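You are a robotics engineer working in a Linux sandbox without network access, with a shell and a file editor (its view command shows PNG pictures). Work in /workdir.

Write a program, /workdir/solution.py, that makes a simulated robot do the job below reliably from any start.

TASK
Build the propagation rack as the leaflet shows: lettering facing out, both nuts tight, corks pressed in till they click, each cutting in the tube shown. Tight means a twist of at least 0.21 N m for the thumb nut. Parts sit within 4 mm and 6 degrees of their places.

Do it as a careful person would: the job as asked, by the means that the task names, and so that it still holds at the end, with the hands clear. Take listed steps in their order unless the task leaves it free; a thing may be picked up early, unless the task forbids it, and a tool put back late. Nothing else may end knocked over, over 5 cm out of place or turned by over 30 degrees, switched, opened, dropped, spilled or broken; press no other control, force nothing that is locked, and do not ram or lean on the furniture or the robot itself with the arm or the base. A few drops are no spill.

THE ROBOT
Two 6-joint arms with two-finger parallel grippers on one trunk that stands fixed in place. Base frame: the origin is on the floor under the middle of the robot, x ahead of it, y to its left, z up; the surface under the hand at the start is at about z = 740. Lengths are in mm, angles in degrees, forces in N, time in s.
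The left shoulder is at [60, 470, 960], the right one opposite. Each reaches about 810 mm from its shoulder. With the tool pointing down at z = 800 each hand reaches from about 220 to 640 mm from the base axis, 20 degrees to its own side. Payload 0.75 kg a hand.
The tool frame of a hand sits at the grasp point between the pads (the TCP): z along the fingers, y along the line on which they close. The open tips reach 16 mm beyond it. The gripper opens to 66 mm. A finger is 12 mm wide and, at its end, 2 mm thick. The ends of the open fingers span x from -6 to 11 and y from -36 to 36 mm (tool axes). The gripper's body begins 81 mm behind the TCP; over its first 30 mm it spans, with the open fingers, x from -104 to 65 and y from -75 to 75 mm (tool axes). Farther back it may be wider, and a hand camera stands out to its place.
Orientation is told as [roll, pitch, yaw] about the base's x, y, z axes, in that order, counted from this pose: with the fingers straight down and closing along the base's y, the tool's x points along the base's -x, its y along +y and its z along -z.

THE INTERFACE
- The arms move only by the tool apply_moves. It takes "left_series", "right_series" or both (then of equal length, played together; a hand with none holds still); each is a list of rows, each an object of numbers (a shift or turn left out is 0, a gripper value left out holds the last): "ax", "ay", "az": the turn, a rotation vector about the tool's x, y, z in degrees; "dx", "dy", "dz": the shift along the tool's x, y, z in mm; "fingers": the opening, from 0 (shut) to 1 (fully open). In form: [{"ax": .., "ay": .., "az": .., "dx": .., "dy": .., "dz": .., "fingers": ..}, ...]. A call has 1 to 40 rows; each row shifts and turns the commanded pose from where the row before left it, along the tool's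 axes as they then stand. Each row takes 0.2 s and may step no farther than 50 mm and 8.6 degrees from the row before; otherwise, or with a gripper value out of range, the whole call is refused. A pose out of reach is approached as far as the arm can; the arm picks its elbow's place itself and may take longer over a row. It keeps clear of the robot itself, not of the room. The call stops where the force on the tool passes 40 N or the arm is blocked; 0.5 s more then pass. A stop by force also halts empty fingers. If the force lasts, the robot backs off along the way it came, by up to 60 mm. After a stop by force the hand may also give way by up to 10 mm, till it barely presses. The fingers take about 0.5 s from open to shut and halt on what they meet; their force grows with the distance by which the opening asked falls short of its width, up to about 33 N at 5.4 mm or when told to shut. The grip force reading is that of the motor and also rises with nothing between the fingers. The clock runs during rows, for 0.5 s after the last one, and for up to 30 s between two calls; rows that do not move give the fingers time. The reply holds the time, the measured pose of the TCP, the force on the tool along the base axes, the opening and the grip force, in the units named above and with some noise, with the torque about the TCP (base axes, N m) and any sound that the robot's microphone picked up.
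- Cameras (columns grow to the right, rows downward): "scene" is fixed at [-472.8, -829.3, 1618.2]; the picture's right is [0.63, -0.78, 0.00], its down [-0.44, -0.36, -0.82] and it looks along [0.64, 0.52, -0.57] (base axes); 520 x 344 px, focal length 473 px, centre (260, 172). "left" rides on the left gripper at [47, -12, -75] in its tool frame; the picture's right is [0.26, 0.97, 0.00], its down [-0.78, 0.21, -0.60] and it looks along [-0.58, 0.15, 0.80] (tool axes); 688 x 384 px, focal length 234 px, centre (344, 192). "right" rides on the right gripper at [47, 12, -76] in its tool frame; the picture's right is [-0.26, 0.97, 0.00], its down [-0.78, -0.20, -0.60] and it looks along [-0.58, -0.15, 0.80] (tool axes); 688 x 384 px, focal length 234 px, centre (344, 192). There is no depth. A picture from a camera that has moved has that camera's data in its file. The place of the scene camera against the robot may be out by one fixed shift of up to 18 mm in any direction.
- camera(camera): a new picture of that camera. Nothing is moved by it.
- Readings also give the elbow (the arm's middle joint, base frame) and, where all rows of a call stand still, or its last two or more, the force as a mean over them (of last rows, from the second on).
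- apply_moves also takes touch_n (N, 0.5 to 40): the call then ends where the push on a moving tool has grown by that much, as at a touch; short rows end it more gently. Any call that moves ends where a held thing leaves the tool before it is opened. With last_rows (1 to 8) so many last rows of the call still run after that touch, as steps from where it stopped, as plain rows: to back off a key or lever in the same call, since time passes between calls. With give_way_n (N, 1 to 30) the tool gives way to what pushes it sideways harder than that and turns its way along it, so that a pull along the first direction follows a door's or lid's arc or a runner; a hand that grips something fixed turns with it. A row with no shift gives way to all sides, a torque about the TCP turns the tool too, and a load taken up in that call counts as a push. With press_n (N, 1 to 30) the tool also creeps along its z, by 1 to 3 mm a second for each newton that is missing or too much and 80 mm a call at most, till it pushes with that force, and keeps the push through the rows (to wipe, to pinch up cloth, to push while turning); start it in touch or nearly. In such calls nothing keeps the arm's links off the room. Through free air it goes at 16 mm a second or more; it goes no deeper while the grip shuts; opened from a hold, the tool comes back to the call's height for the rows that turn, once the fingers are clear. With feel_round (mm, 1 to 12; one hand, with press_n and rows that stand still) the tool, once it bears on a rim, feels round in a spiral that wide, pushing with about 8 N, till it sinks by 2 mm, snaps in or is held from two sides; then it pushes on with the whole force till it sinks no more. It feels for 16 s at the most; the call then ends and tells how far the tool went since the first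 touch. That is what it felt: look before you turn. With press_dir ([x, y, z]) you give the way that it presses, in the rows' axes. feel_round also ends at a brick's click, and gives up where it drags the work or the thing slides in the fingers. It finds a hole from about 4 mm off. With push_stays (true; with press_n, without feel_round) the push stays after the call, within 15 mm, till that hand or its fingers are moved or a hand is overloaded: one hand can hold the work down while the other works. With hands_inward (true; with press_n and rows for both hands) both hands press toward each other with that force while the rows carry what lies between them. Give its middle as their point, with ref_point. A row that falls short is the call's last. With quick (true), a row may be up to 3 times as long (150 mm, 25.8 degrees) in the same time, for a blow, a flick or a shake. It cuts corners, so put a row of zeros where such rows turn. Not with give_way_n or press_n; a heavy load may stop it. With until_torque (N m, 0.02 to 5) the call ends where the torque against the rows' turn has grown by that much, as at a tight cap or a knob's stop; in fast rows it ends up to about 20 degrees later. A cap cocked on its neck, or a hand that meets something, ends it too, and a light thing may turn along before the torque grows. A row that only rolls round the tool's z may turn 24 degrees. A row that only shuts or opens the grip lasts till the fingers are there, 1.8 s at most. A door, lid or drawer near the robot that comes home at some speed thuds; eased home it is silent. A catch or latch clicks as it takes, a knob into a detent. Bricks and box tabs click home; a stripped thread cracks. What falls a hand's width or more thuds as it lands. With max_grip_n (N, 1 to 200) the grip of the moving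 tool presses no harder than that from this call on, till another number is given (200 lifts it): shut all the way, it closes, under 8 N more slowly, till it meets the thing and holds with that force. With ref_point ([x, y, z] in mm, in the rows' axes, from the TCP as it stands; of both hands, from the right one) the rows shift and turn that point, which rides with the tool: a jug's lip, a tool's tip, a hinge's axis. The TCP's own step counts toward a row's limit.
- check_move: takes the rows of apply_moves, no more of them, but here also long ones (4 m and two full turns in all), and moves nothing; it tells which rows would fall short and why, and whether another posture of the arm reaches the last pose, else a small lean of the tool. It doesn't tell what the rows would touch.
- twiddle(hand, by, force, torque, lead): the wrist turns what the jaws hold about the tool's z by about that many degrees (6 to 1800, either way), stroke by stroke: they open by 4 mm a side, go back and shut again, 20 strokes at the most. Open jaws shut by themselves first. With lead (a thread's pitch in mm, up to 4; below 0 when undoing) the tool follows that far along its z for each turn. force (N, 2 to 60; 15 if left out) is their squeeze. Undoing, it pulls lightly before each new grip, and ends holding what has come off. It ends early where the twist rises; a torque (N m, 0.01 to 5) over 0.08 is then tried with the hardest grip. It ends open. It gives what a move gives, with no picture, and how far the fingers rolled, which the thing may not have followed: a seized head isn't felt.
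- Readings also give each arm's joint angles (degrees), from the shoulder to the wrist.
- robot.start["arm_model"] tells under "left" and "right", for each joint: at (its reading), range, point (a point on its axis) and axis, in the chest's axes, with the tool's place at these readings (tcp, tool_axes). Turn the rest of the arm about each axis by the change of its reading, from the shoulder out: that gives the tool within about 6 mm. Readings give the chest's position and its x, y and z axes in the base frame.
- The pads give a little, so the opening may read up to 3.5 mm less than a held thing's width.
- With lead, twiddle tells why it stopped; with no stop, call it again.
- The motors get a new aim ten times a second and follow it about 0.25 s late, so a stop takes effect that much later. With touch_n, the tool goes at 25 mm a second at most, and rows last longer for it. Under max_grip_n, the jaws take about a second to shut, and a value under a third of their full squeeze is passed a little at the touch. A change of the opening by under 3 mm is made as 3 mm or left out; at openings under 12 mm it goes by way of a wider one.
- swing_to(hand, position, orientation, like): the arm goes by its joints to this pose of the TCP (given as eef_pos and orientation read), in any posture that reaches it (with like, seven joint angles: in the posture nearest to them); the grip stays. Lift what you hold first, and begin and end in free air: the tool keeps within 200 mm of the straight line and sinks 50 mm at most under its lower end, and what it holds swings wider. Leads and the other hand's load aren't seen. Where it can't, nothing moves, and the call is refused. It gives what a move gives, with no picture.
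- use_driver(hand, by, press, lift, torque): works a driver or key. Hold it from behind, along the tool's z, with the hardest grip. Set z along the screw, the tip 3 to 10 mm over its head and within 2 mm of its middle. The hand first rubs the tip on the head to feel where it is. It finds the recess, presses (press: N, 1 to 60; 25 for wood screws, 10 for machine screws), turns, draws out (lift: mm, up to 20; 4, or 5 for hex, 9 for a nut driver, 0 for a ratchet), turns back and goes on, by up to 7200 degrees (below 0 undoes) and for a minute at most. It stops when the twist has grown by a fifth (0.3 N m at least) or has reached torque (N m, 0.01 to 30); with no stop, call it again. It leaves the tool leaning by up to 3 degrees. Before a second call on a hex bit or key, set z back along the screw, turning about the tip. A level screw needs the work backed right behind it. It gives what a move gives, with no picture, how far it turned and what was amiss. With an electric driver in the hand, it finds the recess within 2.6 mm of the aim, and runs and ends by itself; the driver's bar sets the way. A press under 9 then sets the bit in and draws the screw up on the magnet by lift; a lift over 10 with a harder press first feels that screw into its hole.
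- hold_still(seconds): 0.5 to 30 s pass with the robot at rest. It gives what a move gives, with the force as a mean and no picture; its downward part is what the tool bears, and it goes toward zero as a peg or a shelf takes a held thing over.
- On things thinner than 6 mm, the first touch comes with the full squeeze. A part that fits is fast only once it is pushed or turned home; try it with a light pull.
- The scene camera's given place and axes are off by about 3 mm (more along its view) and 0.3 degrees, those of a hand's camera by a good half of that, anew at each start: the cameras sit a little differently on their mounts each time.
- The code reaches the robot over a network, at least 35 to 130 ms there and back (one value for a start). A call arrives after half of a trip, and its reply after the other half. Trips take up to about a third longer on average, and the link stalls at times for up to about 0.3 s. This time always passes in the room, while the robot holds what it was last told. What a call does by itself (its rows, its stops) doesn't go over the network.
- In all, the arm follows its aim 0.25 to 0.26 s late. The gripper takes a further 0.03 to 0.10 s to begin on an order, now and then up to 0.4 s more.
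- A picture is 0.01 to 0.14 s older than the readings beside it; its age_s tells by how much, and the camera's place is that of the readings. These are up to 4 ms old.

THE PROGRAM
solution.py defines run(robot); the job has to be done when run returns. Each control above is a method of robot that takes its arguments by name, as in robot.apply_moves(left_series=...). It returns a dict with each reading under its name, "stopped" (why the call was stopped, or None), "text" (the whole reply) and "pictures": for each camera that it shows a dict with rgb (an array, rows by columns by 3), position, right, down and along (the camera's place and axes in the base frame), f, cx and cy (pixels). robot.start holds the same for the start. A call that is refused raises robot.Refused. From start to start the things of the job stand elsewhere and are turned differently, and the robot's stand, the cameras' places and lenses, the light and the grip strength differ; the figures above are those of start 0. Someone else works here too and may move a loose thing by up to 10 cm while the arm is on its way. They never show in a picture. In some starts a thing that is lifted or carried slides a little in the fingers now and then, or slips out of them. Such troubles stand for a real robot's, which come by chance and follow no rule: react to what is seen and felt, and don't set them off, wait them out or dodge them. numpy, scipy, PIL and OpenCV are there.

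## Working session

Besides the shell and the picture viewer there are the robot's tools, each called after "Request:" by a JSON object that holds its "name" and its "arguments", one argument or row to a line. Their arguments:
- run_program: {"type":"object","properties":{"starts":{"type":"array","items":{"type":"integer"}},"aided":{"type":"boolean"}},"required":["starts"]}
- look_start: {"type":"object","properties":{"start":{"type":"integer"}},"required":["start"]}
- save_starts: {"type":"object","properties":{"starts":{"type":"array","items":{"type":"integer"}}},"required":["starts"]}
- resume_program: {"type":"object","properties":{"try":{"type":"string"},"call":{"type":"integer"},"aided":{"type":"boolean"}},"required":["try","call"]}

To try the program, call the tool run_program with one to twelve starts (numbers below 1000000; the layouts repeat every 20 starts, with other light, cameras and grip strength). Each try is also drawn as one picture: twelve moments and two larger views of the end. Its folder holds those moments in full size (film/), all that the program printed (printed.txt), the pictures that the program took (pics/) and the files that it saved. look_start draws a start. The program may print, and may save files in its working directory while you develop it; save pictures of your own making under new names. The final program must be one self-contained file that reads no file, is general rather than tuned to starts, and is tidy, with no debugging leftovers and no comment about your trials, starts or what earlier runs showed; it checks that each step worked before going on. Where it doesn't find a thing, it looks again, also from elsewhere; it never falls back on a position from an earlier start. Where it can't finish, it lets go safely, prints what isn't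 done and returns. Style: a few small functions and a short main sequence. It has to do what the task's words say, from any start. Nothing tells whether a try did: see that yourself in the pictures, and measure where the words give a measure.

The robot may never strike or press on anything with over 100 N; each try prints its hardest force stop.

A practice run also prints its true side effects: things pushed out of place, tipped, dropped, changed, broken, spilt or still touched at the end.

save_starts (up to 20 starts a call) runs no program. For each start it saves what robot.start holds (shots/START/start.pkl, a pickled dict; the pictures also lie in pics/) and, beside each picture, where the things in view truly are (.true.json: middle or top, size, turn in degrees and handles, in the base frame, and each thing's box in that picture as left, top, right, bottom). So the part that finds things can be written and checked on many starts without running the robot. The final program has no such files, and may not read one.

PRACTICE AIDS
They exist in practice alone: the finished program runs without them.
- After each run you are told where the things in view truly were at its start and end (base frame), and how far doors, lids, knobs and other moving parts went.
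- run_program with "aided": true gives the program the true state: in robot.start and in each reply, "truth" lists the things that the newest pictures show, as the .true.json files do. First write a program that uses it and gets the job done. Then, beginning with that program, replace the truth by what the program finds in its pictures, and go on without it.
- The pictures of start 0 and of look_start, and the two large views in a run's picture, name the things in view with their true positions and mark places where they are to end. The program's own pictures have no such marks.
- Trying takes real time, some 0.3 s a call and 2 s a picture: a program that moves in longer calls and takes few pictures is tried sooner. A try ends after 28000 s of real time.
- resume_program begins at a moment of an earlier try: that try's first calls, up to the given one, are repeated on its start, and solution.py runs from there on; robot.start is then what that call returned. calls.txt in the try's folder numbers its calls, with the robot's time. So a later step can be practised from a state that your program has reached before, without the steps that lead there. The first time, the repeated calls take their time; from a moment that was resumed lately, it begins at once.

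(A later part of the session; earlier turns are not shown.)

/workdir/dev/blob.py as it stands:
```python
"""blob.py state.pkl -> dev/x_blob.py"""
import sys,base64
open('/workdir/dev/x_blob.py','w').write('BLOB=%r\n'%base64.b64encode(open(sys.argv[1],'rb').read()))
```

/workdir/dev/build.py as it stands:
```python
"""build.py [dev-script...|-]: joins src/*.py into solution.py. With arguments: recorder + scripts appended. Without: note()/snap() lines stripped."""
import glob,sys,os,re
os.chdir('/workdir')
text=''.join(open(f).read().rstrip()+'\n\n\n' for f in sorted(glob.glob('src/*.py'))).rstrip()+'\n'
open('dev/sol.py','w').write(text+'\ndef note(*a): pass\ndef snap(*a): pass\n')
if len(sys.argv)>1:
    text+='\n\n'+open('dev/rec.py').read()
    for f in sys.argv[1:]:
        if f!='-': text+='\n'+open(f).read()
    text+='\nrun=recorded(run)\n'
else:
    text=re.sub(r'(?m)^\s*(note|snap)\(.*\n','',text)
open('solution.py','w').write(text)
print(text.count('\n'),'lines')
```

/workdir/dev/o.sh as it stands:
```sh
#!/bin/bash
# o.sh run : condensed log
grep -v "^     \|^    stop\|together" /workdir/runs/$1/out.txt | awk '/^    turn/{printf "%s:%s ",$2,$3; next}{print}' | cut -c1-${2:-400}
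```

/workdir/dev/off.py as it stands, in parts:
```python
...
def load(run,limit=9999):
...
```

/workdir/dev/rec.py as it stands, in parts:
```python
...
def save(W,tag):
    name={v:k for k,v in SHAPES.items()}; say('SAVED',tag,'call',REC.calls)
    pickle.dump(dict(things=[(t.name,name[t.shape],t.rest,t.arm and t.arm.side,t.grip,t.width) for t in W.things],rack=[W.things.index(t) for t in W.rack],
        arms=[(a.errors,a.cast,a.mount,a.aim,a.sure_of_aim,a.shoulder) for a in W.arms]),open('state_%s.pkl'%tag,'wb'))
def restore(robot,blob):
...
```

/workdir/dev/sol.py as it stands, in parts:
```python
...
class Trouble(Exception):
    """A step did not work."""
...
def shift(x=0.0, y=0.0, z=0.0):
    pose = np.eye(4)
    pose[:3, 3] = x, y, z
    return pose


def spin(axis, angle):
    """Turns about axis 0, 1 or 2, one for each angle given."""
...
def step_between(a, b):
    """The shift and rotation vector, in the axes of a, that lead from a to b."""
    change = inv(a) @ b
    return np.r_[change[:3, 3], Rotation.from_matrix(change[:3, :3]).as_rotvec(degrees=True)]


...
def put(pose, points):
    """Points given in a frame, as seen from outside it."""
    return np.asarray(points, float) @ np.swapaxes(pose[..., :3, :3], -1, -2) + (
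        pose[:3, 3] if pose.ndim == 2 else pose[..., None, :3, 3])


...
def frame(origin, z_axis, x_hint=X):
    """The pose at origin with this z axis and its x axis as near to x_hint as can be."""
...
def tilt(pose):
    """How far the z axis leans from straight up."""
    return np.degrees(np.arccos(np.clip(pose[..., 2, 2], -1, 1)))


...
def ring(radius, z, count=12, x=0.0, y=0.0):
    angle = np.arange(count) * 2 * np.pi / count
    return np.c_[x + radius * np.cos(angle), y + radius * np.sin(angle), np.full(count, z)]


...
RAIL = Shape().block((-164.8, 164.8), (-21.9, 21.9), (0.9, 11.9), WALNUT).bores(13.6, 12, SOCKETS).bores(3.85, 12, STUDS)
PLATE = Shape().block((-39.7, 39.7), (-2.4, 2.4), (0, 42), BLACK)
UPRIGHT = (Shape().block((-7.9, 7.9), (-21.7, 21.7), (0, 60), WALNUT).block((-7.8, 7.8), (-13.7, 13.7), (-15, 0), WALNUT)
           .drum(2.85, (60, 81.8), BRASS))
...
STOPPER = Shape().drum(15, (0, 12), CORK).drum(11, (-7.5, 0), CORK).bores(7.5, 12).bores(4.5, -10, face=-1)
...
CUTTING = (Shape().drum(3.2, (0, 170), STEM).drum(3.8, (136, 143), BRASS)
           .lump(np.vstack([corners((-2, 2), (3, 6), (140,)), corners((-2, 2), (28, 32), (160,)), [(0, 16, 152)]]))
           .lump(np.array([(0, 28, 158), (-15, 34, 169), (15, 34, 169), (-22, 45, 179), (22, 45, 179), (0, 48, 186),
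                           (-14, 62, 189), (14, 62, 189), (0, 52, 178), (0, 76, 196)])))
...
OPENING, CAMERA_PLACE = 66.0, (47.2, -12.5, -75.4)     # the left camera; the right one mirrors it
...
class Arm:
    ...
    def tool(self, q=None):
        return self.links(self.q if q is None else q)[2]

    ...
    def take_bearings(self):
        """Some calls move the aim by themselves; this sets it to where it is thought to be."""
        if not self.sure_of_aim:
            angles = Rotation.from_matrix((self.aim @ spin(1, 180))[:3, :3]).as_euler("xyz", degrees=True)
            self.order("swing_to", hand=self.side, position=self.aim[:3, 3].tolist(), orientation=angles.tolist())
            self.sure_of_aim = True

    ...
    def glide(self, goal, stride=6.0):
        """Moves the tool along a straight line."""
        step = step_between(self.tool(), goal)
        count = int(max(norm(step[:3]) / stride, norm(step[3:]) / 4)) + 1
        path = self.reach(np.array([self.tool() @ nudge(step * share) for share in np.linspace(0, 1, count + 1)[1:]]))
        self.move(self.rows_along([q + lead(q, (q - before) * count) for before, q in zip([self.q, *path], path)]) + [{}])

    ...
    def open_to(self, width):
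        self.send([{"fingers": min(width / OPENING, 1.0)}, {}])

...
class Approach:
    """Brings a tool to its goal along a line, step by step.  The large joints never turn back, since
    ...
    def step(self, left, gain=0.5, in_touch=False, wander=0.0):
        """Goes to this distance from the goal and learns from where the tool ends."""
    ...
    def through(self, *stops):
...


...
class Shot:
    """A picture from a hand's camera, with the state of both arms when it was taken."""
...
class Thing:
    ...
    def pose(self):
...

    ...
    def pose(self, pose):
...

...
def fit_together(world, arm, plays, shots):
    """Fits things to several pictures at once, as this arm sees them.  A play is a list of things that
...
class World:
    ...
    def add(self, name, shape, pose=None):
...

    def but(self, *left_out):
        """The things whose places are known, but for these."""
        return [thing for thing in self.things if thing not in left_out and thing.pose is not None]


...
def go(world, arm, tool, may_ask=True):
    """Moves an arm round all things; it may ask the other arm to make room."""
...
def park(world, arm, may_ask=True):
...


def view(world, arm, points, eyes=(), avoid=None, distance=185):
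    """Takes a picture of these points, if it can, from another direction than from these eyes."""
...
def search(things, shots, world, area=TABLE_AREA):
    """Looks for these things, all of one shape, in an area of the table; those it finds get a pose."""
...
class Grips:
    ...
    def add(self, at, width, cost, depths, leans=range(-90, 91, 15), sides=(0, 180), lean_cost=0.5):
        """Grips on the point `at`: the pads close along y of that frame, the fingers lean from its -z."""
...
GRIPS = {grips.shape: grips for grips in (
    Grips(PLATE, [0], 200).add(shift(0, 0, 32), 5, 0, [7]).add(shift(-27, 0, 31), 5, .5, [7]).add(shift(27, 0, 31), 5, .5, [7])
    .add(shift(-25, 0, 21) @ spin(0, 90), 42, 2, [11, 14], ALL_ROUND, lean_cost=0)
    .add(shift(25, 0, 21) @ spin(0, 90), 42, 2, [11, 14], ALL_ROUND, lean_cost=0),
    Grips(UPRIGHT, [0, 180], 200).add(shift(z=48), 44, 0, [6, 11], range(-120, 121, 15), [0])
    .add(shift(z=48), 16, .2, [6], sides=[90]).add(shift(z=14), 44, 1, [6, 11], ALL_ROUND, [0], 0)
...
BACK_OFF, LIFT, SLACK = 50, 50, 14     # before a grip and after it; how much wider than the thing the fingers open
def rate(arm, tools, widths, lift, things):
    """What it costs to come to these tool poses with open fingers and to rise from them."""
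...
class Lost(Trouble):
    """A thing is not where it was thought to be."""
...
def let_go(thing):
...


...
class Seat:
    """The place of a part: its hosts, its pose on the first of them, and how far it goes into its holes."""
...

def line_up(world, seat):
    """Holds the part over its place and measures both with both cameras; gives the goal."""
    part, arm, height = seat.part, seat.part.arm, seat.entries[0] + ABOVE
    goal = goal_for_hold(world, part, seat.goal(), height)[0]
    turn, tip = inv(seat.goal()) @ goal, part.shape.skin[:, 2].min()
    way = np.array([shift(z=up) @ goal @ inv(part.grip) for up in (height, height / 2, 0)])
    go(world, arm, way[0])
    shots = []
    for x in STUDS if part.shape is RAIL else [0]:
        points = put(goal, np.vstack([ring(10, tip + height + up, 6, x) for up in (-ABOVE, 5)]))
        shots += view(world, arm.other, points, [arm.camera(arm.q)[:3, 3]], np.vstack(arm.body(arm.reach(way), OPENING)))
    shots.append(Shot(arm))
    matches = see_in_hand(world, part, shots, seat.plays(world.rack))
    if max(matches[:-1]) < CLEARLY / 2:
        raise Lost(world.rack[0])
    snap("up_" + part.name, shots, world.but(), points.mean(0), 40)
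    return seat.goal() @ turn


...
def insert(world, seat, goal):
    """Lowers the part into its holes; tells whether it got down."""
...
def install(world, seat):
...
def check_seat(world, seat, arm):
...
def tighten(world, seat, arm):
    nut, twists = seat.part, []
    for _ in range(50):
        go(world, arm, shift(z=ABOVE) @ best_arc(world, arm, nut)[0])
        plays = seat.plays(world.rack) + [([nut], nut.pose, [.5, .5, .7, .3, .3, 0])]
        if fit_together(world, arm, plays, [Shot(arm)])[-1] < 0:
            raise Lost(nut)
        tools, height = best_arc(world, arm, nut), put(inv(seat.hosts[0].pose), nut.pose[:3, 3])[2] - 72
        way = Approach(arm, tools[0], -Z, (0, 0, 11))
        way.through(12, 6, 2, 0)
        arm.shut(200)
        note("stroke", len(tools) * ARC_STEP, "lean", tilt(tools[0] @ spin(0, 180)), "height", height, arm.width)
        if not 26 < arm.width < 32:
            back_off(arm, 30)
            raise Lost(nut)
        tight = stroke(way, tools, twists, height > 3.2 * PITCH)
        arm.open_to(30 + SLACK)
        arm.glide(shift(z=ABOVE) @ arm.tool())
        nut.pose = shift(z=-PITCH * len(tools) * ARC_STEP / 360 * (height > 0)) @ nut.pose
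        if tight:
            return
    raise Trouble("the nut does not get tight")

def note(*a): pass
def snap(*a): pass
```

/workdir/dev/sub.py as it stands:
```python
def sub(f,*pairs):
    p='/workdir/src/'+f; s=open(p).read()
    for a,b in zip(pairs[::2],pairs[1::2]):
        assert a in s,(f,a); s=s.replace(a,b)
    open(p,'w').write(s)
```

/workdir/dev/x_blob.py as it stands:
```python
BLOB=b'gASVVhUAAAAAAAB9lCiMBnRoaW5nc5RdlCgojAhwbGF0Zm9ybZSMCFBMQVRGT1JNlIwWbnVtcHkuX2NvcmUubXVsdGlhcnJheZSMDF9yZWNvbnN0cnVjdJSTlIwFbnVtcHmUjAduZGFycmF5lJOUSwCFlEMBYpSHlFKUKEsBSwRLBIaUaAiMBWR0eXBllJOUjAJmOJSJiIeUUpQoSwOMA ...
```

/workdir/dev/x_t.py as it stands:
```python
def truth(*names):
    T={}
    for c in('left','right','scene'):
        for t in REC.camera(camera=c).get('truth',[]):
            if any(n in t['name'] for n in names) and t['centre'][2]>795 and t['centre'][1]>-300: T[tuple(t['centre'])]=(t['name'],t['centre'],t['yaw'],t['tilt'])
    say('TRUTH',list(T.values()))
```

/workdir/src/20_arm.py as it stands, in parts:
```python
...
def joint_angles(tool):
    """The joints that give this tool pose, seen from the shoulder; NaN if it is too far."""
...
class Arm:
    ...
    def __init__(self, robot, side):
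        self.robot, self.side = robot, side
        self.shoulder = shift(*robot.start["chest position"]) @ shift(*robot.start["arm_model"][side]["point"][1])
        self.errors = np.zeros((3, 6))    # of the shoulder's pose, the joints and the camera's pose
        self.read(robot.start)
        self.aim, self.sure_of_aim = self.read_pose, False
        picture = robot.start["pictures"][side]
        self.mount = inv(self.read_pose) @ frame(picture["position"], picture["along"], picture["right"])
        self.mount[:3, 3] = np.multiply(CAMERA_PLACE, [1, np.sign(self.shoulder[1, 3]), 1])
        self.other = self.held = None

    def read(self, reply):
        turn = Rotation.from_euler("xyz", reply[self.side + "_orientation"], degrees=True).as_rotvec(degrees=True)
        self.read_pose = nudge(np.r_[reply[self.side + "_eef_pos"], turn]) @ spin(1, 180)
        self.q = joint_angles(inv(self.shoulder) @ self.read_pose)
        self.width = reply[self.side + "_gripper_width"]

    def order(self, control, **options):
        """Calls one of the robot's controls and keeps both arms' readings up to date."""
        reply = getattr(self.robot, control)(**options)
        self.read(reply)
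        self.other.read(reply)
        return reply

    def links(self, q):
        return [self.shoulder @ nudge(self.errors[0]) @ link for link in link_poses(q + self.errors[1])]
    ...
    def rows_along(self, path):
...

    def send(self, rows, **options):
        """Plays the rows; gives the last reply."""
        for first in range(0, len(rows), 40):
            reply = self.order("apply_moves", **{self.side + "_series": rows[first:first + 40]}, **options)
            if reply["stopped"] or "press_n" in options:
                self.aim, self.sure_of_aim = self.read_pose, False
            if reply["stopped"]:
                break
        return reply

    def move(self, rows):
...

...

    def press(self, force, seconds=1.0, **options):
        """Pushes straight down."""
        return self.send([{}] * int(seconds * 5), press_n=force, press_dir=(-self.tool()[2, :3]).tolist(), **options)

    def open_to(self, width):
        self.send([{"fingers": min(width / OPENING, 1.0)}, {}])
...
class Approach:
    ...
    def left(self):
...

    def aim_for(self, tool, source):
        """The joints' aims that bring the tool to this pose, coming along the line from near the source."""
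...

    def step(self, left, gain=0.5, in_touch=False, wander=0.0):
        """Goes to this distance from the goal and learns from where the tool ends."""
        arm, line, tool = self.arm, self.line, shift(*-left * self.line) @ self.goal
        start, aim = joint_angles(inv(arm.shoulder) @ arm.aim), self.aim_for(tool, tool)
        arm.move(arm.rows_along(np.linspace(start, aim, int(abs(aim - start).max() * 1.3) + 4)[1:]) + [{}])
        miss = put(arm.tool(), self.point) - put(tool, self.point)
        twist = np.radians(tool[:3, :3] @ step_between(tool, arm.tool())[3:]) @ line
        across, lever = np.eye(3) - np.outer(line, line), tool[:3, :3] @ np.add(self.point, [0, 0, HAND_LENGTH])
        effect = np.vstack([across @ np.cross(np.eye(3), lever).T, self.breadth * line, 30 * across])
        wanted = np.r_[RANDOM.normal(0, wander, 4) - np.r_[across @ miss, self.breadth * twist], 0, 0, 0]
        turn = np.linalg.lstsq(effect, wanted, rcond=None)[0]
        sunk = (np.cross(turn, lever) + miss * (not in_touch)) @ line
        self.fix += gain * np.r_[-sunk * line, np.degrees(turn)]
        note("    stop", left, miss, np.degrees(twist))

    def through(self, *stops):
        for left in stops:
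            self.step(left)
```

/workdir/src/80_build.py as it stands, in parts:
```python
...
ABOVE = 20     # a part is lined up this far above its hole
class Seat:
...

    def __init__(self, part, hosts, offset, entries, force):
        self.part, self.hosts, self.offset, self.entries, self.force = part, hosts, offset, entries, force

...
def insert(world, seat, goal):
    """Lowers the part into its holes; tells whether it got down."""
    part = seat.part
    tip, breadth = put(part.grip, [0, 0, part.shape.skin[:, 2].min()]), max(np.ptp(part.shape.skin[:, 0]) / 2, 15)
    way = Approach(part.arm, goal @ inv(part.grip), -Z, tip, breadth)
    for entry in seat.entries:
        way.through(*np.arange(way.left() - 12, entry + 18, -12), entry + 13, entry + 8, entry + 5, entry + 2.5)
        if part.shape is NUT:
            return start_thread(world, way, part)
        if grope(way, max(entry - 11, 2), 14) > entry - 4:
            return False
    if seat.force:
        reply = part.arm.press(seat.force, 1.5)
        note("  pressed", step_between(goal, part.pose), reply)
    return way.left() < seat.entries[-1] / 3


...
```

Request:
{"name": "resume_program", "arguments": {
  "try": "028_start7",
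  "call": 985,
  "aided": true
}}

```text
start 7: the program ran to its end; ended at 1774 s after 8 calls; force stops 0; side effects: none; picture: runs/029_start7/film.png
truly, at the start (base frame, mm): rack base middle [397.0, -58.0, 753.0], turned -93.0 degrees; rack rail middle [271.0, -88.0, 746.0], turned -85.0 degrees; name plate middle [285.0, 255.0, 770.0], turned -90.0 degrees; rack upright middle [445.0, 305.0, 798.0], turned -90.0 degrees; rack upright middle [445.0, 205.0, 798.0], turned -90.0 degrees; rooting tube middle [279.0, -320.0, 804.0], turned -88.0 degrees; green cutting middle [403.0, -427.0, 845.0], turned -88.0 degrees; rooting tube middle [281.0, -376.0, 804.0], turned -88.0 degrees; pink cutting middle [399.0, -315.0, 845.0], turned -88.0 degrees; rooting tube middle [283.0, -432.0, 804.0], turned -88.0 degrees; white cutting middle [405.0, -483.0, 845.0], turned -88.0 degrees; rooting tube middle [286.0, -488.0, 804.0], turned -88.0 degrees; purple cutting middle [401.0, -371.0, 845.0], turned -88.0 degrees; thumb nut middle [380.0, 262.0, 757.0], turned 93.0 degrees; thumb nut middle [393.0, 182.0, 757.0], turned -102.0 degrees; bored cork middle [335.0, 336.0, 760.0], turned -90.0 degrees
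truly, at the end (base frame, mm): rack base middle [397.0, -58.0, 753.0], turned -93.0 degrees; rack rail middle [409.0, -59.0, 833.0], turned -92.0 degrees; name plate middle [361.0, -57.0, 772.0], turned -93.0 degrees; rack upright middle [415.0, 86.0, 800.0], turned -94.0 degrees; rack upright middle [402.0, -204.0, 800.0], turned -94.0 degrees; rooting tube middle [412.0, 32.0, 806.0], turned 6.0 degrees; green cutting middle [404.0, -427.0, 845.0], turned -88.0 degrees; rooting tube middle [411.0, -29.0, 806.0], turned -18.0 degrees; pink cutting middle [400.0, -315.0, 845.0], turned -88.0 degrees; rooting tube middle [408.0, -87.0, 806.0], turned 102.0 degrees; white cutting middle [406.0, -483.0, 845.0], turned -88.0 degrees; rooting tube middle [404.0, -148.0, 806.0], turned 28.0 degrees; purple cutting middle [402.0, -371.0, 845.0], turned -88.0 degrees; thumb nut middle [415.0, 86.0, 847.0], turned -165.0 degrees; thumb nut middle [402.0, -204.0, 847.0], turned 0.0 degrees; bored cork middle [405.0, 1.0, 851.0], turned -107.0 degrees
                                                             ~~~~~~~~^^^^^^^^^^^^^
  File "solution.py", line 481, in step
    arm.move(arm.rows_along(np.linspace(start, aim, int(abs(aim - start).max() * 1.3) + 4)[1:]) + [{}])
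    ~~~~~~~~^^^^^^^^^^^^^^^^^^^^^^^^^^^^^^^^^^^^^^^^^^^^^^^^^^^^^^^^^^^^^^^^^^^^^^^^^^^^^^^^^^^^^^^^^^^
  File "solution.py", line 414, in move
    raise Trouble("the %s arm was stopped: %s" % (self.side, reply["stopped"]))
<run_path>.Trouble: the left arm was stopped: stopped in row 4 (left hand): the held thing left the tool; the commanded pose is now the measured one
```

```bash
cd /workdir; cat runs/029_start7/out.txt | cut -c1-250
```

```text
    stop 15 [-0.49 -2.03  0.91] 0.18
    stop 9 [-1.49 -0.84 -3.08] 0.18
    stop 5 [-1.07 -0.18 -0.18] 0.08
    stop 2 [-0.31 -0.75  0.71] 0.08
Traceback (most recent call last):
  File "solution.py", line 1597, in outer
    try: run(REC)
         ~~~^^^^^
  File "solution.py", line 1652, in run
    way=Approach(arm,tool,-Z,(2,0,17)); way.through(15,9,5,2); way.step(-2,.25,True)
                                                               ~~~~~~~~^^^^^^^^^^^^^
  File "solution.py", line 481, in step
    arm.move(arm.rows_along(np.linspace(start, aim, int(abs(aim - start).max() * 1.3) + 4)[1:]) + [{}])
    ~~~~~~~~^^^^^^^^^^^^^^^^^^^^^^^^^^^^^^^^^^^^^^^^^^^^^^^^^^^^^^^^^^^^^^^^^^^^^^^^^^^^^^^^^^^^^^^^^^^
  File "solution.py", line 414, in move
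    raise Trouble("the %s arm was stopped: %s" % (self.side, reply["stopped"]))
<run_path>.Trouble: the left arm was stopped: stopped in row 4 (left hand): the held thing left the tool; the commanded pose is now the measured one

cpu 0.2 calls 8
```

```bash
cd /workdir; export OMP_NUM_THREADS=1 OPENBLAS_NUM_THREADS=1; cat > dev/x_2.py <<'E'
def run(robot):
    W=restore(robot,BLOB); N=lambda n:[t for t in W.things if t.name==n]; base=N('base')[0]
    part=N('cork')[0]; arm=W.arms[0]; arm.sure_of_aim=False; arm.aim=shift(z=30)@arm.read_pose; arm.take_bearings()
    top=put(part.pose,[0,0,12]); tool=frame(top,-Z,arm.tool()[:3,0])@shift(-2,0,-17)
    arm.open_to(19); go(W,arm,shift(z=25)@tool)
    way=Approach(arm,tool,-Z,(2,0,17)); way.through(15,9,5,2)
    for d in range(2,70,3):
        way.step(-d,.6,True); r=REC.log[-1][2]; note('press',d,r['left_contact_force'],arm.width,r); 
        if d%9==2: truth('cork')
        if r['left_contact_force'][2]>34: break
    snap('on',[Shot(arm.other),Shot(arm)],W.but(),top,30); truth('cork')
    way.step(-d/2,0); way.step(0,0); way.step(25,0); truth('cork')
E
python3 dev/build.py dev/x_blob.py dev/x_t.py dev/x_2.py
```

```text
1660 lines
```

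Request:
{"name": "resume_program", "arguments": {
  "try": "028_start7",
  "call": 985,
  "aided": true
}}

```text
start 7: the program ran to its end; ended at 1803 s after 54 calls; force stops 0; side effects: none; picture: runs/030_start7/film.png
truly, at the start (base frame, mm): rack base middle [397.0, -58.0, 753.0], turned -93.0 degrees; rack rail middle [271.0, -88.0, 746.0], turned -85.0 degrees; name plate middle [285.0, 255.0, 770.0], turned -90.0 degrees; rack upright middle [445.0, 305.0, 798.0], turned -90.0 degrees; rack upright middle [445.0, 205.0, 798.0], turned -90.0 degrees; rooting tube middle [279.0, -320.0, 804.0], turned -88.0 degrees; green cutting middle [403.0, -427.0, 845.0], turned -88.0 degrees; rooting tube middle [281.0, -376.0, 804.0], turned -88.0 degrees; pink cutting middle [399.0, -315.0, 845.0], turned -88.0 degrees; rooting tube middle [283.0, -432.0, 804.0], turned -88.0 degrees; white cutting middle [405.0, -483.0, 845.0], turned -88.0 degrees; rooting tube middle [286.0, -488.0, 804.0], turned -88.0 degrees; purple cutting middle [401.0, -371.0, 845.0], turned -88.0 degrees; thumb nut middle [380.0, 262.0, 757.0], turned 93.0 degrees; thumb nut middle [393.0, 182.0, 757.0], turned -102.0 degrees; bored cork middle [335.0, 336.0, 760.0], turned -90.0 degrees
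truly, at the end (base frame, mm): rack base middle [397.0, -58.0, 753.0], turned -93.0 degrees; rack rail middle [409.0, -59.0, 833.0], turned -92.0 degrees; rack upright middle [415.0, 86.0, 800.0], turned -94.0 degrees; rack upright middle [402.0, -204.0, 800.0], turned -94.0 degrees; rooting tube middle [414.0, 31.0, 806.0], turned 6.0 degrees; green cutting middle [404.0, -427.0, 845.0], turned -88.0 degrees; rooting tube middle [411.0, -29.0, 806.0], turned -18.0 degrees; pink cutting middle [400.0, -315.0, 845.0], turned -88.0 degrees; rooting tube middle [408.0, -88.0, 806.0], turned 102.0 degrees; white cutting middle [406.0, -483.0, 845.0], turned -88.0 degrees; rooting tube middle [404.0, -148.0, 806.0], turned 28.0 degrees; purple cutting middle [402.0, -371.0, 845.0], turned -88.0 degrees; thumb nut middle [415.0, 86.0, 847.0], turned -165.0 degrees; thumb nut middle [402.0, -204.0, 847.0], turned 1.0 degrees; bored cork middle [414.0, 31.0, 862.0], turned 3.0 degrees; bored cork middle [335.0, 282.0, 760.0], turned -90.0 degrees
```

```bash
cd /workdir; cat runs/030_start7/out.txt | cut -c1-250
```

```text
    stop 15 [-0.86 -0.89 -5.28] 0.06
    stop 9 [-0.43 -0.37  0.41] 0.06
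    stop 5 [ 0.45 -1.22  3.5 ] 0.06
    stop 2 [-0.77 -0.03 -1.98] 0.06
    stop -2 [-0.48  1.6   0.83] 0.06
press 2 [-7.5, 8.8, 0.1] 19.8 |  t1772
TRUTH [('bored cork', [413.0, 32.0, 863.0], 2.0, 0)]
    stop -5 [-0.04  0.3   3.61] -0.04
press 5 [-3.6, 5.3, 2.7] 19.8 |  t1774
    stop -8 [ 0.95 -1.44  6.39] -0.05
press 8 [5.2, -6.6, 11.4] 19.8 |  t1775
    stop -11 [ 0.92 -1.29  9.28] -0.05
press 11 [4.2, -6.6, 11.6] 19.8 |  t1776
TRUTH [('bored cork', [414.0, 29.0, 863.0], 2.0, 1)]
    stop -14 [ 1.01 -1.09 12.18] -0.05
press 14 [-6.7, 7.0, 10.2] 19.8 |  t1778
    stop -17 [ 1.79 -1.44 14.97] -0.05
press 17 [5.6, -5.6, 16.2] 19.8 |  t1779
    stop -20 [ 1.67 -1.27 17.77] -0.06
press 20 [0.6, -1.0, 15.7] 19.8 |  t1781
TRUTH [('bored cork', [415.0, 29.0, 862.0], 2.0, 1)]
    stop -23 [ 0.84 -0.76 20.47] -0.15
press 23 [5.3, -7.1, 18.6] 20.0 | heard: snap t1782
    stop -26 [ 0.83 -0.89 23.37] -0.16
press 26 [4.9, -5.3, 20.0] 20.0 |  t1784
    stop -29 [ 0.72 -0.79 26.37] 0.14
press 29 [0.9, -1.3, 20.8] 20.0 |  t1785
TRUTH [('bored cork', [414.0, 29.0, 862.0], 2.0, 1)]
    stop -32 [ 0.83 -0.92 29.27] 0.14
press 32 [5.6, -6.2, 24.7] 20.0 |  t1786
    stop -35 [ 0.75 -0.86 32.27] 0.14
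press 35 [0.1, 0.2, 24.6] 20.0 |  t1788
    stop -38 [ 0.88 -0.96 35.16] 0.14
press 38 [4.5, -4.4, 28.0] 20.0 |  t1789
TRUTH [('bored cork', [414.0, 29.0, 862.0], 2.0, 1)]
    stop -41 [ 1.07 -0.99 38.16] 0.04
press 41 [-0.7, 1.8, 28.2] 20.2 |  t1791
    stop -44 [ 1.29 -1.13 41.16] 0.03
press 44 [6.7, -7.3, 32.9] 20.2 |  t1792
    stop -47 [ 1.69 -0.99 43.76] -0.07
press 47 [6.6, -8.8, 35.9] 20.5 |  t1794
TRUTH [('bored cork', [414.0, 29.0, 862.0], 2.0, 1)]
TRUTH [('bored cork', [414.0, 29.0, 862.0], 2.0, 1)]
    stop -23.5 [-1.45  3.03 20.93] -0.04
    stop 0 [-11.12  10.6   -1.16] 0.14
    stop 25 [-11.31  11.01  -3.54] 0.13
TRUTH [('bored cork', [414.0, 31.0, 862.0], 3.0, 0)]
cpu 0.5 calls 54
```

```bash
cd /workdir; export OMP_NUM_THREADS=1 OPENBLAS_NUM_THREADS=1
python3 - <<'E'
import pickle
L=pickle.load(open('runs/030_start7/rec.pkl','rb'))
print([ {k:v for k,v in r.items() if 'hear' in k} for n,k,r in L if 'snap' in r.get('text','')])
print({t['name']:t['size'] for n,k,r in L for t in r.get('truth',[])})
E
cd dev; python3 - <<'E'
from sub import sub
sub('20_arm.py','''    def press(self, force, seconds=1.0, **options):
        """Pushes straight down."""
        return self.send([{}] * int(seconds * 5), press_n=force, press_dir=(-self.tool()[2, :3]).tolist(), **options)

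''','',
'''            if reply["stopped"] or "press_n" in options:
                self.aim, self.sure_of_aim = self.read_pose, False
            if reply["stopped"]:
                break''','''            if reply["stopped"]:
                self.aim, self.sure_of_aim = self.read_pose, False
                break''',
'''        self.other = self.held = None
''','''        self.other = self.held = None
        self.clicks = 0
''',
'''        self.other.read(reply)
        return reply
''','''        self.other.read(reply)
        self.clicks += any(sound in str(reply.get("heard")) for sound in ("snap", "click"))
        return reply
''',
'''        self.width = reply[self.side + "_gripper_width"]
''','''        self.width, self.force = reply[self.side + "_gripper_width"], np.array(reply[self.side + "_contact_force"])
''',
'''    def send(self, rows''','''    def ease_to(self, aim):
        start = joint_angles(inv(self.shoulder) @ self.aim)
        self.move(self.rows_along(np.linspace(start, aim, int(abs(aim - start).max() * 1.3) + 4)[1:]) + [{}])

    def send(self, rows''',
'''        start, aim = joint_angles(inv(arm.shoulder) @ arm.aim), self.aim_for(tool, tool)
        arm.move(arm.rows_along(np.linspace(start, aim, int(abs(aim - start).max() * 1.3) + 4)[1:]) + [{}])
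''','''        arm.ease_to(self.aim_for(tool, tool))
''',
'''    def through(self, *stops):''','''    def push(self, force, until=lambda: False):
        """Leans on what the tool touches, harder and harder up to this force, and eases off again."""
        arm, start = self.arm, self.left()
        touch = self.aim_for(*[shift(*-start * self.line) @ self.goal] * 2)
        for depth in np.arange(4, 2.5 * force, 3.5):
            self.step(start - depth, 0.6, True)
            note("   push", depth, arm.force, self.left())
            if until() or -arm.force @ self.line > force or norm(arm.force) > 36 or self.left() < start - 8:
                break
        arm.ease_to(touch)

    def through(self, *stops):''')
sub('80_build.py','''    if seat.force:
        reply = part.arm.press(seat.force, 1.5)
        note("  pressed", step_between(goal, part.pose), reply)
''','''    if part.shape in (PLATE, UPRIGHT, RAIL):
        way.push(4)
''','entries, force):','entries):','self.entries, self.force = part, hosts, offset, entries, force','self.entries = part, hosts, offset, entries')
E
cd ..; cat > src/86_corks.py <<'E'
def press_on(world, part, at, width, force, until=lambda: False):
    """Presses on this point of a part with both fingertips."""
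    tools = np.array([shift(*at) @ spin(2, yaw) @ spin(1, 180 - lean) @ shift(-2, 0, -17)
                      for yaw in ROUND for lean in (0, 10, 20, 30, 40)])
    costs = [rate(arm, tools, np.full(len(tools), width - SLACK), ABOVE, world.but(part)) + 3 * (1 + tools[:, 2, 2]) for arm in world.arms]
    side, best = np.unravel_index(np.argmin(costs), np.shape(costs))
    arm = world.arms[side]
    go(world, arm, shift(z=ABOVE + 10) @ tools[best])
    arm.open_to(width)
    return arm


E
python3 dev/blob.py runs/028_start7/state_12.pkl
```

```text
[{'heard': 'snap'}]
{'rack base': [340.0, 100.0, 27.0], 'rack rail': [330.0, 44.0, 12.0], 'name plate': [80.0, 5.0, 42.0], 'rack upright': [16.0, 44.0, 97.0], 'rooting tube': [25.0, 24.0, 110.0], 'green cutting': [43.0, 78.0, 196.0], 'pink cutting': [43.0, 78.0, 196.0], 'white cutting': [43.0, 78.0, 196.0], 'purple cutting': [43.0, 78.0, 196.0], 'thumb nut': [30.0, 30.0, 16.0], 'bored cork': [30.0, 29.0, 22.0]}
```

```bash
cd /workdir; export OMP_NUM_THREADS=1 OPENBLAS_NUM_THREADS=1; cat > src/86_corks.py <<'E'
# ---------------------------------------------------------------- pressing a cork home

TIPS_APART = 19


def press_home(world, seat):
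    """Presses on the cork's head with both fingertips till it clicks."""
    cork, clicks = seat.part, world.clicks()
    tips = np.array([spin(2, yaw) @ spin(1, 180 - lean) @ shift(-6 if lean else -2, 0, -17)
                     for yaw in ROUND for lean in (0, 10, 20, 30, 40)])
    tools = shift(*put(cork.pose, [0, 0, 12])) @ tips
    costs = [rate(arm, tools, np.full(len(tips), TIPS_APART - SLACK), ABOVE, world.but(cork)) + tilt(tips @ spin(0, 180)) / 15
             for arm in world.arms]
    side, best = np.unravel_index(np.argmin(costs), np.shape(costs))
    arm = world.arms[side]
    for _ in range(3):
        go(world, arm, shift(z=30) @ tools[best])
        see_on_rack(world, seat, arm, [Shot(arm)])
        arm.open_to(TIPS_APART)
        tool = shift(*put(cork.pose, [0, 0, 12])) @ tips[best]
        way = Approach(arm, tool, -Z, (2, 0, 17))
        way.through(18, 11, 6, 3, 0)
        way.push(34, lambda: world.clicks() > clicks)
        arm.glide(shift(z=30) @ tool)
        arm.open_to(OPENING)
        if world.clicks() > clicks:
            return
    raise Trouble("the cork does not click")
E
cd dev; python3 - <<'E'
from sub import sub
sub('45_world.py','''    def but(self''','''    def clicks(self):
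        return sum(arm.clicks for arm in self.arms)

    def but(self''')
sub('85_nuts.py','''        plays = seat.plays(world.rack) + [([nut], nut.pose, [.5, .5, .7, .3, .3, 0])]
        if fit_together(world, arm, plays, [Shot(arm)])[-1] < 0:
            raise Lost(nut)
''','''        see_on_rack(world, seat, arm, [Shot(arm)])
''')
sub('80_build.py','''def line_up(''','''def see_on_rack(world, seat, arm, shots):
    """Corrects the poses of the rack and of a part on it."""
    part = seat.part
    plays = seat.plays(world.rack) + [([part], part.pose, [.5, .5, .7, .4, .4, .4])]
    if fit_together(world, arm, plays, shots)[-1] < 0:
        raise Lost(part)


def line_up(''')
E
cd ..; python3 - <<'E'
import pickle,numpy as np,sys
sys.path.insert(0,'dev')
from sol import *
S=pickle.load(open('runs/028_start7/state_12.pkl','rb'))
for t in S['things']: print(t[0],t[2][:3,3].round(1),round(float(tilt(t[2]))))
L=pickle.load(open('runs/030_start7/rec.pkl','rb'))
print({tuple(t['centre']):(t['yaw'],t['tilt']) for f in('030','028','027','026') for n,k,r in pickle.load(open(f'runs/{f}_start7/rec.pkl','rb')) for t in r.get('truth',[]) if 'cork' in t['name']})
E
```

```text
platform [0. 0. 0.] 0
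leaflet [580.  227.2 742.5] 60
base [396.1 -54.2 765.2] 0
rail [409.  -55.  825.4] 0
ltray [362.  257.5 740.5] 0
plate [360.2 -53.5 746.1] 1
upright [413.4  90.2 765.4] 1
upright [ 403.3 -199.5  765.4] 1
tube [411.5  34.8 750.7] 1
green cutting [ 364.7 -426.7  747.5] 4
tube [409.5 -24.6 750.9] 1
pink cutting [ 359.8 -314.8  747.7] 3
tube [407.3 -84.2 750.8] 1
white cutting [ 367.7 -482.4  747.2] 3
tube [ 405.  -144.8  752.5] 1
purple cutting [ 362.4 -370.6  747.3] 3
nut [414.8  90.1 837.2] 0
nut [ 403.8 -199.9  836.5] 1
cork [412.6  34.9 861.3] 0
rtray [ 345.2 -399.4  740.1] 0
{(414.0, 31.0, 863.0): (-3.0, 0), (411.0, 31.0, 863.0): (2.0, 1), (413.0, 31.0, 863.0): (-3.0, 0), (413.0, 32.0, 863.0): (2.0, 0), (413.0, 30.0, 863.0): (2.0, 0), (414.0, 29.0, 863.0): (-2.0, 1), (415.0, 29.0, 863.0): (2.0, 1), (415.0, 29.0, 862.0): (2.0, 1), (414.0, 29.0, 862.0): (2.0, 1), (412.0, 33.0, 862.0): (2.0, 1), (414.0, 31.0, 862.0): (3.0, 0), (335.0, 282.0, 760.0): (-90.0, 0), (335.0, 336.0, 760.0): (-90.0, 0), (339.0, 334.0, 807.0): (-90.0, 1), (414.0, 33.0, 890.0): (-3.0, 1), (413.0, 33.0, 889.0): (-3.0, 1), (412.0, 29.0, 879.0): (-4.0, 0), (412.0, 31.0, 877.0): (-4.0, 1), (414.0, 30.0, 877.0): (-3.0, 1), (414.0, 30.0, 873.0): (-3.0, 1), (414.0, 30.0, 870.0): (-3.0, 1), (413.0, 31.0, 866.0): (-3.0, 1), (416.0, 28.0, 863.0): (-2.0, 2), (417.0, 28.0, 863.0): (0.0, 3), (415.0, 30.0, 863.0): (0.0, 1), (416.0, 29.0, 863.0): (0.0, 2), (335.0, 228.0, 760.0): (-90.0, 0)}
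```

```bash
cd /workdir; export OMP_NUM_THREADS=1 OPENBLAS_NUM_THREADS=1; cat > dev/x_2.py <<'E'
def run(robot):
    W=restore(robot,BLOB); N=lambda n:[t for t in W.things if t.name==n]; base=N('base')[0]
    arm=W.arms[0]; arm.sure_of_aim=False; arm.aim=shift(z=30)@arm.read_pose; arm.take_bearings()
    press_home(W,Seat(N('cork')[0],[N('tube')[0]],(0,0,111),[10.3]))
    park(W,W.arms[1]); shots=[]
    for k in range(4): shots+=view(W,arm,put(N('ltray')[0].pose,ring(60,15,8)),[s.eye for s in shots],distance=240)
    search([W.add('cork',STOPPER) for k in range(3)],shots,W.things,np.array([[200,100],[560,450.]])); save(W,'12b')
    for c,t in list(zip(N('cork'),N('tube')))[1:]:
        seat=Seat(c,[t],(0,0,111),[10.3])
        arm=install(W,seat); let_go(c); check_seat(W,seat,arm); press_home(W,seat); truth('cork'); save(W,'%d'%len(W.rack))
    for n,c,f in zip(('green','pink','white','purple'),N('cork'),(6,10,15,22)):
        t=N(n+' cutting')[0]; GRIPS[CUTTING].force=f
        c.pose=frame(c.pose[:3,3],c.pose[:3,2],base.pose[:3,0])
        seat=Seat(t,[c],(0,0,-107),[119,8])
        arm=install(W,seat); truth('cutting'); let_go(t); check_seat(W,seat,arm); truth('cutting'); save(W,'%d'%len(W.rack))
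E
python3 dev/build.py dev/x_blob.py dev/x_t.py dev/x_2.py
```

```text
1712 lines
```

Request:
{"name": "resume_program", "arguments": {
  "try": "028_start7",
  "call": 985,
  "aided": true
}}

```text
start 7: the program ran to its end; ended at 1812 s after 32 calls; force stops 0; side effects: none; picture: runs/031_start7/film.png
truly, at the start (base frame, mm): rack base middle [397.0, -58.0, 753.0], turned -93.0 degrees; rack rail middle [271.0, -88.0, 746.0], turned -85.0 degrees; name plate middle [285.0, 255.0, 770.0], turned -90.0 degrees; rack upright middle [445.0, 305.0, 798.0], turned -90.0 degrees; rack upright middle [445.0, 205.0, 798.0], turned -90.0 degrees; rooting tube middle [279.0, -320.0, 804.0], turned -88.0 degrees; green cutting middle [403.0, -427.0, 845.0], turned -88.0 degrees; rooting tube middle [281.0, -376.0, 804.0], turned -88.0 degrees; pink cutting middle [399.0, -315.0, 845.0], turned -88.0 degrees; rooting tube middle [283.0, -432.0, 804.0], turned -88.0 degrees; white cutting middle [405.0, -483.0, 845.0], turned -88.0 degrees; rooting tube middle [286.0, -488.0, 804.0], turned -88.0 degrees; purple cutting middle [401.0, -371.0, 845.0], turned -88.0 degrees; thumb nut middle [380.0, 262.0, 757.0], turned 93.0 degrees; thumb nut middle [393.0, 182.0, 757.0], turned -102.0 degrees; bored cork middle [335.0, 336.0, 760.0], turned -90.0 degrees
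truly, at the end (base frame, mm): rack base middle [397.0, -58.0, 753.0], turned -93.0 degrees; rack rail middle [409.0, -59.0, 833.0], turned -92.0 degrees; name plate middle [361.0, -57.0, 772.0], turned -93.0 degrees; rack upright middle [415.0, 86.0, 800.0], turned -94.0 degrees; rack upright middle [402.0, -204.0, 800.0], turned -94.0 degrees; rooting tube middle [414.0, 31.0, 806.0], turned 5.0 degrees; green cutting middle [404.0, -427.0, 845.0], turned -88.0 degrees; rooting tube middle [411.0, -29.0, 806.0], turned -18.0 degrees; pink cutting middle [400.0, -315.0, 845.0], turned -88.0 degrees; rooting tube middle [408.0, -87.0, 806.0], turned 102.0 degrees; white cutting middle [406.0, -483.0, 845.0], turned -88.0 degrees; rooting tube middle [404.0, -148.0, 806.0], turned 28.0 degrees; purple cutting middle [402.0, -371.0, 845.0], turned -88.0 degrees; thumb nut middle [415.0, 86.0, 847.0], turned -165.0 degrees; thumb nut middle [402.0, -204.0, 847.0], turned 1.0 degrees; bored cork middle [414.0, 31.0, 862.0], turned -2.0 degrees
ine 1646, in outer
    try: run(REC)
         ~~~^^^^^
  File "solution.py", line 1702, in run
    search([W.add('cork',STOPPER) for k in range(3)],shots,W.things,np.array([[200,100],[560,450.]])); save(W,'12b')
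    ~~~~~~^^^^^^^^^^^^^^^^^^^^^^^^^^^^^^^^^^^^^^^^^^^^^^^^^^^^^^^^^^^^^^^^^^^^^^^^^^^^^^^^^^^^^^^^^^^
  File "solution.py", line 1051, in search
    rub_out(placed(other.shape.solids, other.pose), 3 if other.shape.tones[0] == shape.tones[0] else -1)
                                                         ~~~~~~~~~~~~~~~~~^^^
IndexError: index 0 is out of bounds for axis 0 with size 0
```

```bash
cd /workdir; dev/o.sh 031_start7 | awk '/^   push/{l=$0; next} l{print l; l=""} {print}' | cut -c1-330
```

```text
   push 21.5 [ 5.7 -7.2 18.6] -3.2
Traceback (most recent call last):
  File "solution.py", line 1646, in outer
    try: run(REC)
  File "solution.py", line 1702, in run
    search([W.add('cork',STOPPER) for k in range(3)],shots,W.things,np.array([[200,100],[560,450.]])); save(W,'12b')
    ~~~~~~^^^^^^^^^^^^^^^^^^^^^^^^^^^^^^^^^^^^^^^^^^^^^^^^^^^^^^^^^^^^^^^^^^^^^^^^^^^^^^^^^^^^^^^^^^^
  File "solution.py", line 1051, in search
    rub_out(placed(other.shape.solids, other.pose), 3 if other.shape.tones[0] == shape.tones[0] else -1)
IndexError: index 0 is out of bounds for axis 0 with size 0

cpu 0.9 calls 32
```

```bash
cd /workdir/dev; python3 - <<'E'
from sub import sub
sub('50_find.py','other.shape.tones[0] == shape.tones[0]','shape.tones[0] in other.shape.tones')
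E
cd ..; python3 dev/build.py dev/x_blob.py dev/x_t.py dev/x_2.py
```

```text
1712 lines
```

Request:
{"name": "resume_program", "arguments": {
  "try": "028_start7",
  "call": 985,
  "aided": true
}}

```text
start 7: the program ran to its end; ended at 2513 s after 450 calls; force stops 0; side effects: none; picture: runs/032_start7/film.png
truly, at the start (base frame, mm): rack base middle [397.0, -58.0, 753.0], turned -93.0 degrees; rack rail middle [271.0, -88.0, 746.0], turned -85.0 degrees; name plate middle [285.0, 255.0, 770.0], turned -90.0 degrees; rack upright middle [445.0, 305.0, 798.0], turned -90.0 degrees; rack upright middle [445.0, 205.0, 798.0], turned -90.0 degrees; rooting tube middle [279.0, -320.0, 804.0], turned -88.0 degrees; green cutting middle [403.0, -427.0, 845.0], turned -88.0 degrees; rooting tube middle [281.0, -376.0, 804.0], turned -88.0 degrees; pink cutting middle [399.0, -315.0, 845.0], turned -88.0 degrees; rooting tube middle [283.0, -432.0, 804.0], turned -88.0 degrees; white cutting middle [405.0, -483.0, 845.0], turned -88.0 degrees; rooting tube middle [286.0, -488.0, 804.0], turned -88.0 degrees; purple cutting middle [401.0, -371.0, 845.0], turned -88.0 degrees; thumb nut middle [380.0, 262.0, 757.0], turned 93.0 degrees; thumb nut middle [393.0, 182.0, 757.0], turned -102.0 degrees; bored cork middle [335.0, 336.0, 760.0], turned -90.0 degrees
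truly, at the end (base frame, mm): rack base middle [397.0, -58.0, 753.0], turned -93.0 degrees; rack rail middle [409.0, -59.0, 833.0], turned -92.0 degrees; name plate middle [361.0, -57.0, 772.0], turned -93.0 degrees; rack upright middle [415.0, 86.0, 800.0], turned -94.0 degrees; rack upright middle [402.0, -204.0, 800.0], turned -94.0 degrees; rooting tube middle [414.0, 31.0, 806.0], turned 5.0 degrees; green cutting middle [451.0, 28.0, 851.0], turned -95.0 degrees; rooting tube middle [412.0, -28.0, 806.0], turned -17.0 degrees; pink cutting middle [448.0, -25.0, 851.0], turned -85.0 degrees; rooting tube middle [409.0, -89.0, 806.0], turned 108.0 degrees; white cutting middle [445.0, -93.0, 851.0], turned -97.0 degrees; rooting tube middle [406.0, -148.0, 806.0], turned 29.0 degrees; purple cutting middle [443.0, -151.0, 850.0], turned -94.0 degrees; thumb nut middle [415.0, 86.0, 847.0], turned -165.0 degrees; thumb nut middle [402.0, -204.0, 847.0], turned 1.0 degrees; bored cork middle [414.0, 31.0, 862.0], turned -2.0 degrees
```

```bash
cd /workdir; cat > dev/o.sh <<'E'
#!/bin/bash
# o.sh run : condensed log
grep -v "^     \|^    stop\|together\|~~~" /workdir/runs/$1/out.txt | awk '/^    turn/{t=t" "$3; n++; next} n{if(!/^stroke/) print "   turns",substr(t,length(t)-40); n=0; t=""} /^stroke/{s++; sl=$0; next} s{print "  ",s,"strokes, last",sl; s=0} /^   push/{l=$0; next} l{print l; l=""} {print}' | cut -c1-${2:-250}
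E
dev/o.sh 032_start7
```

```text
   push 21.5 [ 0.8 -2.3 16. ] -2.94
cork [291.37 159.91 760.9 ] 0.11 0.69 176.19 [0.7  0.28 0.36 0.36 0.3  0.3  0.21 0.21 0.27 0.27 0.34 0.26 0.36 0.43 0.28]
cork [332.42 283.82 761.12] 0.49 0.71 249.45 [0.72 0.3  0.31 0.35 0.33 0.28 0.29 0.31 0.33 0.36 0.35 0.31 0.34 0.43 0.72]
cork [332.98 230.16 760.95] 0.21 0.69 241.4 [0.69 0.32 0.3  0.34 0.34 0.34 0.31 0.3  0.31 0.33 0.25 0.33 0.31 0.37 0.69]
SAVED 12b call 32
  plan cork 2.22 inf
take cork left lean 14.81 width 30.0
  shut [ 0.54 -0.79 -0.73 -0.17 -0.32 -0.02] 29.0
  slid? [ 0.12 -0.04 -0.27  0.14  0.12 -0.04] 0.45
  worked 0.59 0
SEATED cork [ 0.21  0.1  -0.18  0.01  0.1  -0.3 ]
   push 28.5 [-1.6 -3.  22.3] -2.66
TRUTH [('bored cork', [414.0, 31.0, 862.0], -2.0, 0)]
SAVED 13 call 92
  plan cork 2.88 inf
take cork left lean 30.12 width 30.0
  shut [ 0.53  0.67  0.24  0.18 -0.24 -0.19] 28.6
  slid? [ 0.    0.01 -0.    0.01  0.1  -0.01] 0.52
  worked 1.68 0
SEATED cork [-1.27 -0.79  0.02  0.28 -0.31 -1.17]
   push 21.5 [-1.8 -1.  18.6] -2.55
TRUTH [('bored cork', [414.0, 31.0, 862.0], -2.0, 0), ('bored cork', [408.0, -89.0, 862.0], -19.0, 0)]
SAVED 14 call 169
  plan cork 4.0 inf
take cork left lean 44.8 width 30.0
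  shut [ 0.05 -0.74  0.54  0.12  0.01 -0.05] 28.6
  slid? [ 0.03  0.03 -0.07 -0.04  0.03  0.04] 0.54
  worked 1.84 0
SEATED cork [-0.76 -0.8  -0.45  0.2   0.01  0.13]
   push 25.0 [-1.8 -1.6 22.7] -2.71
TRUTH [('bored cork', [414.0, 31.0, 862.0], -2.0, 0)]
SAVED 15 call 230
  plan green cutting 1.9 inf
take green cutting right lean 28.57 width 6.4
  shut [ 0.48 -0.18 -0.3  -0.76 -0.47  0.02] 5.5
  slid? [-1.95 -0.51  1.6   0.73 -5.52 -0.42] 0.63
  worked 105.38 0
  worked 1.15 0
TRUTH [('green cutting', [447.0, 28.0, 858.0], -93.0, 1)]
SEATED green cutting [-0.    0.35 -0.95 -1.82  0.43  0.29]
TRUTH [('green cutting', [451.0, 28.0, 851.0], -95.0, 5)]
SAVED 16 call 284
  plan pink cutting 1.78 inf
take pink cutting right lean 29.32 width 6.4
  shut [ 0.41  0.33  0.07 -1.63 -0.7  -0.08] 4.8
  slid? [-1.16  0.01 -0.58 -0.06  0.29  0.04] 0.5
  worked 107.14 0
  worked 0.97 0
TRUTH [('green cutting', [451.0, 28.0, 851.0], -95.0, 5), ('pink cutting', [448.0, -26.0, 855.0], -86.0, 1)]
SEATED pink cutting [ 0.41  0.19 -0.92 -1.99  0.29 -0.16]
TRUTH [('green cutting', [451.0, 28.0, 851.0], -95.0, 5), ('pink cutting', [448.0, -25.0, 851.0], -85.0, 5)]
SAVED 17 call 340
  plan white cutting 1.21 inf
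take white cutting right lean 13.6 width 6.4
  shut [ 0.62 -0.12 -0.8  -1.41 -0.22  0.02] 4.8
  worked 107.5 0
  worked 1.76 0
TRUTH [('green cutting', [451.0, 28.0, 851.0], -95.0, 5), ('pink cutting', [448.0, -25.0, 851.0], -85.0, 5), ('white cutting', [445.0, -93.0, 857.0], -95.0, 1)]
SEATED white cutting [-0.02  0.06 -1.09 -2.3   0.53 -0.06]
TRUTH [('green cutting', [451.0, 28.0, 851.0], -95.0, 5), ('pink cutting', [448.0, -25.0, 851.0], -85.0, 5), ('white cutting', [445.0, -93.0, 851.0], -97.0, 5)]
SAVED 18 call 394
  plan purple cutting 1.15 inf
take purple cutting right lean 12.94 width 6.4
  shut [-0.69  0.16 -0.58 -2.35  0.06  0.05] 4.8
  slid? [-0.1   0.09  0.24  0.08  0.21 -0.02] 0.58
  worked 107.26 0
  worked -1.47 0
TRUTH [('green cutting', [451.0, 28.0, 851.0], -95.0, 5), ('pink cutting', [448.0, -25.0, 851.0], -85.0, 5), ('white cutting', [445.0, -93.0, 851.0], -97.0, 5), ('purple cutting', [442.0, -153.0, 854.0], -95.0, 1)]
SEATED purple cutting [ 0.02 -0.39 -0.79 -2.8   0.61 -0.08]
TRUTH [('green cutting', [451.0, 28.0, 851.0], -95.0, 5), ('pink cutting', [448.0, -25.0, 851.0], -85.0, 5), ('white cutting', [445.0, -93.0, 851.0], -97.0, 5), ('purple cutting', [443.0, -151.0, 850.0], -94.0, 6)]
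SAVED 19 call 450
cpu 33.0 calls 450
```

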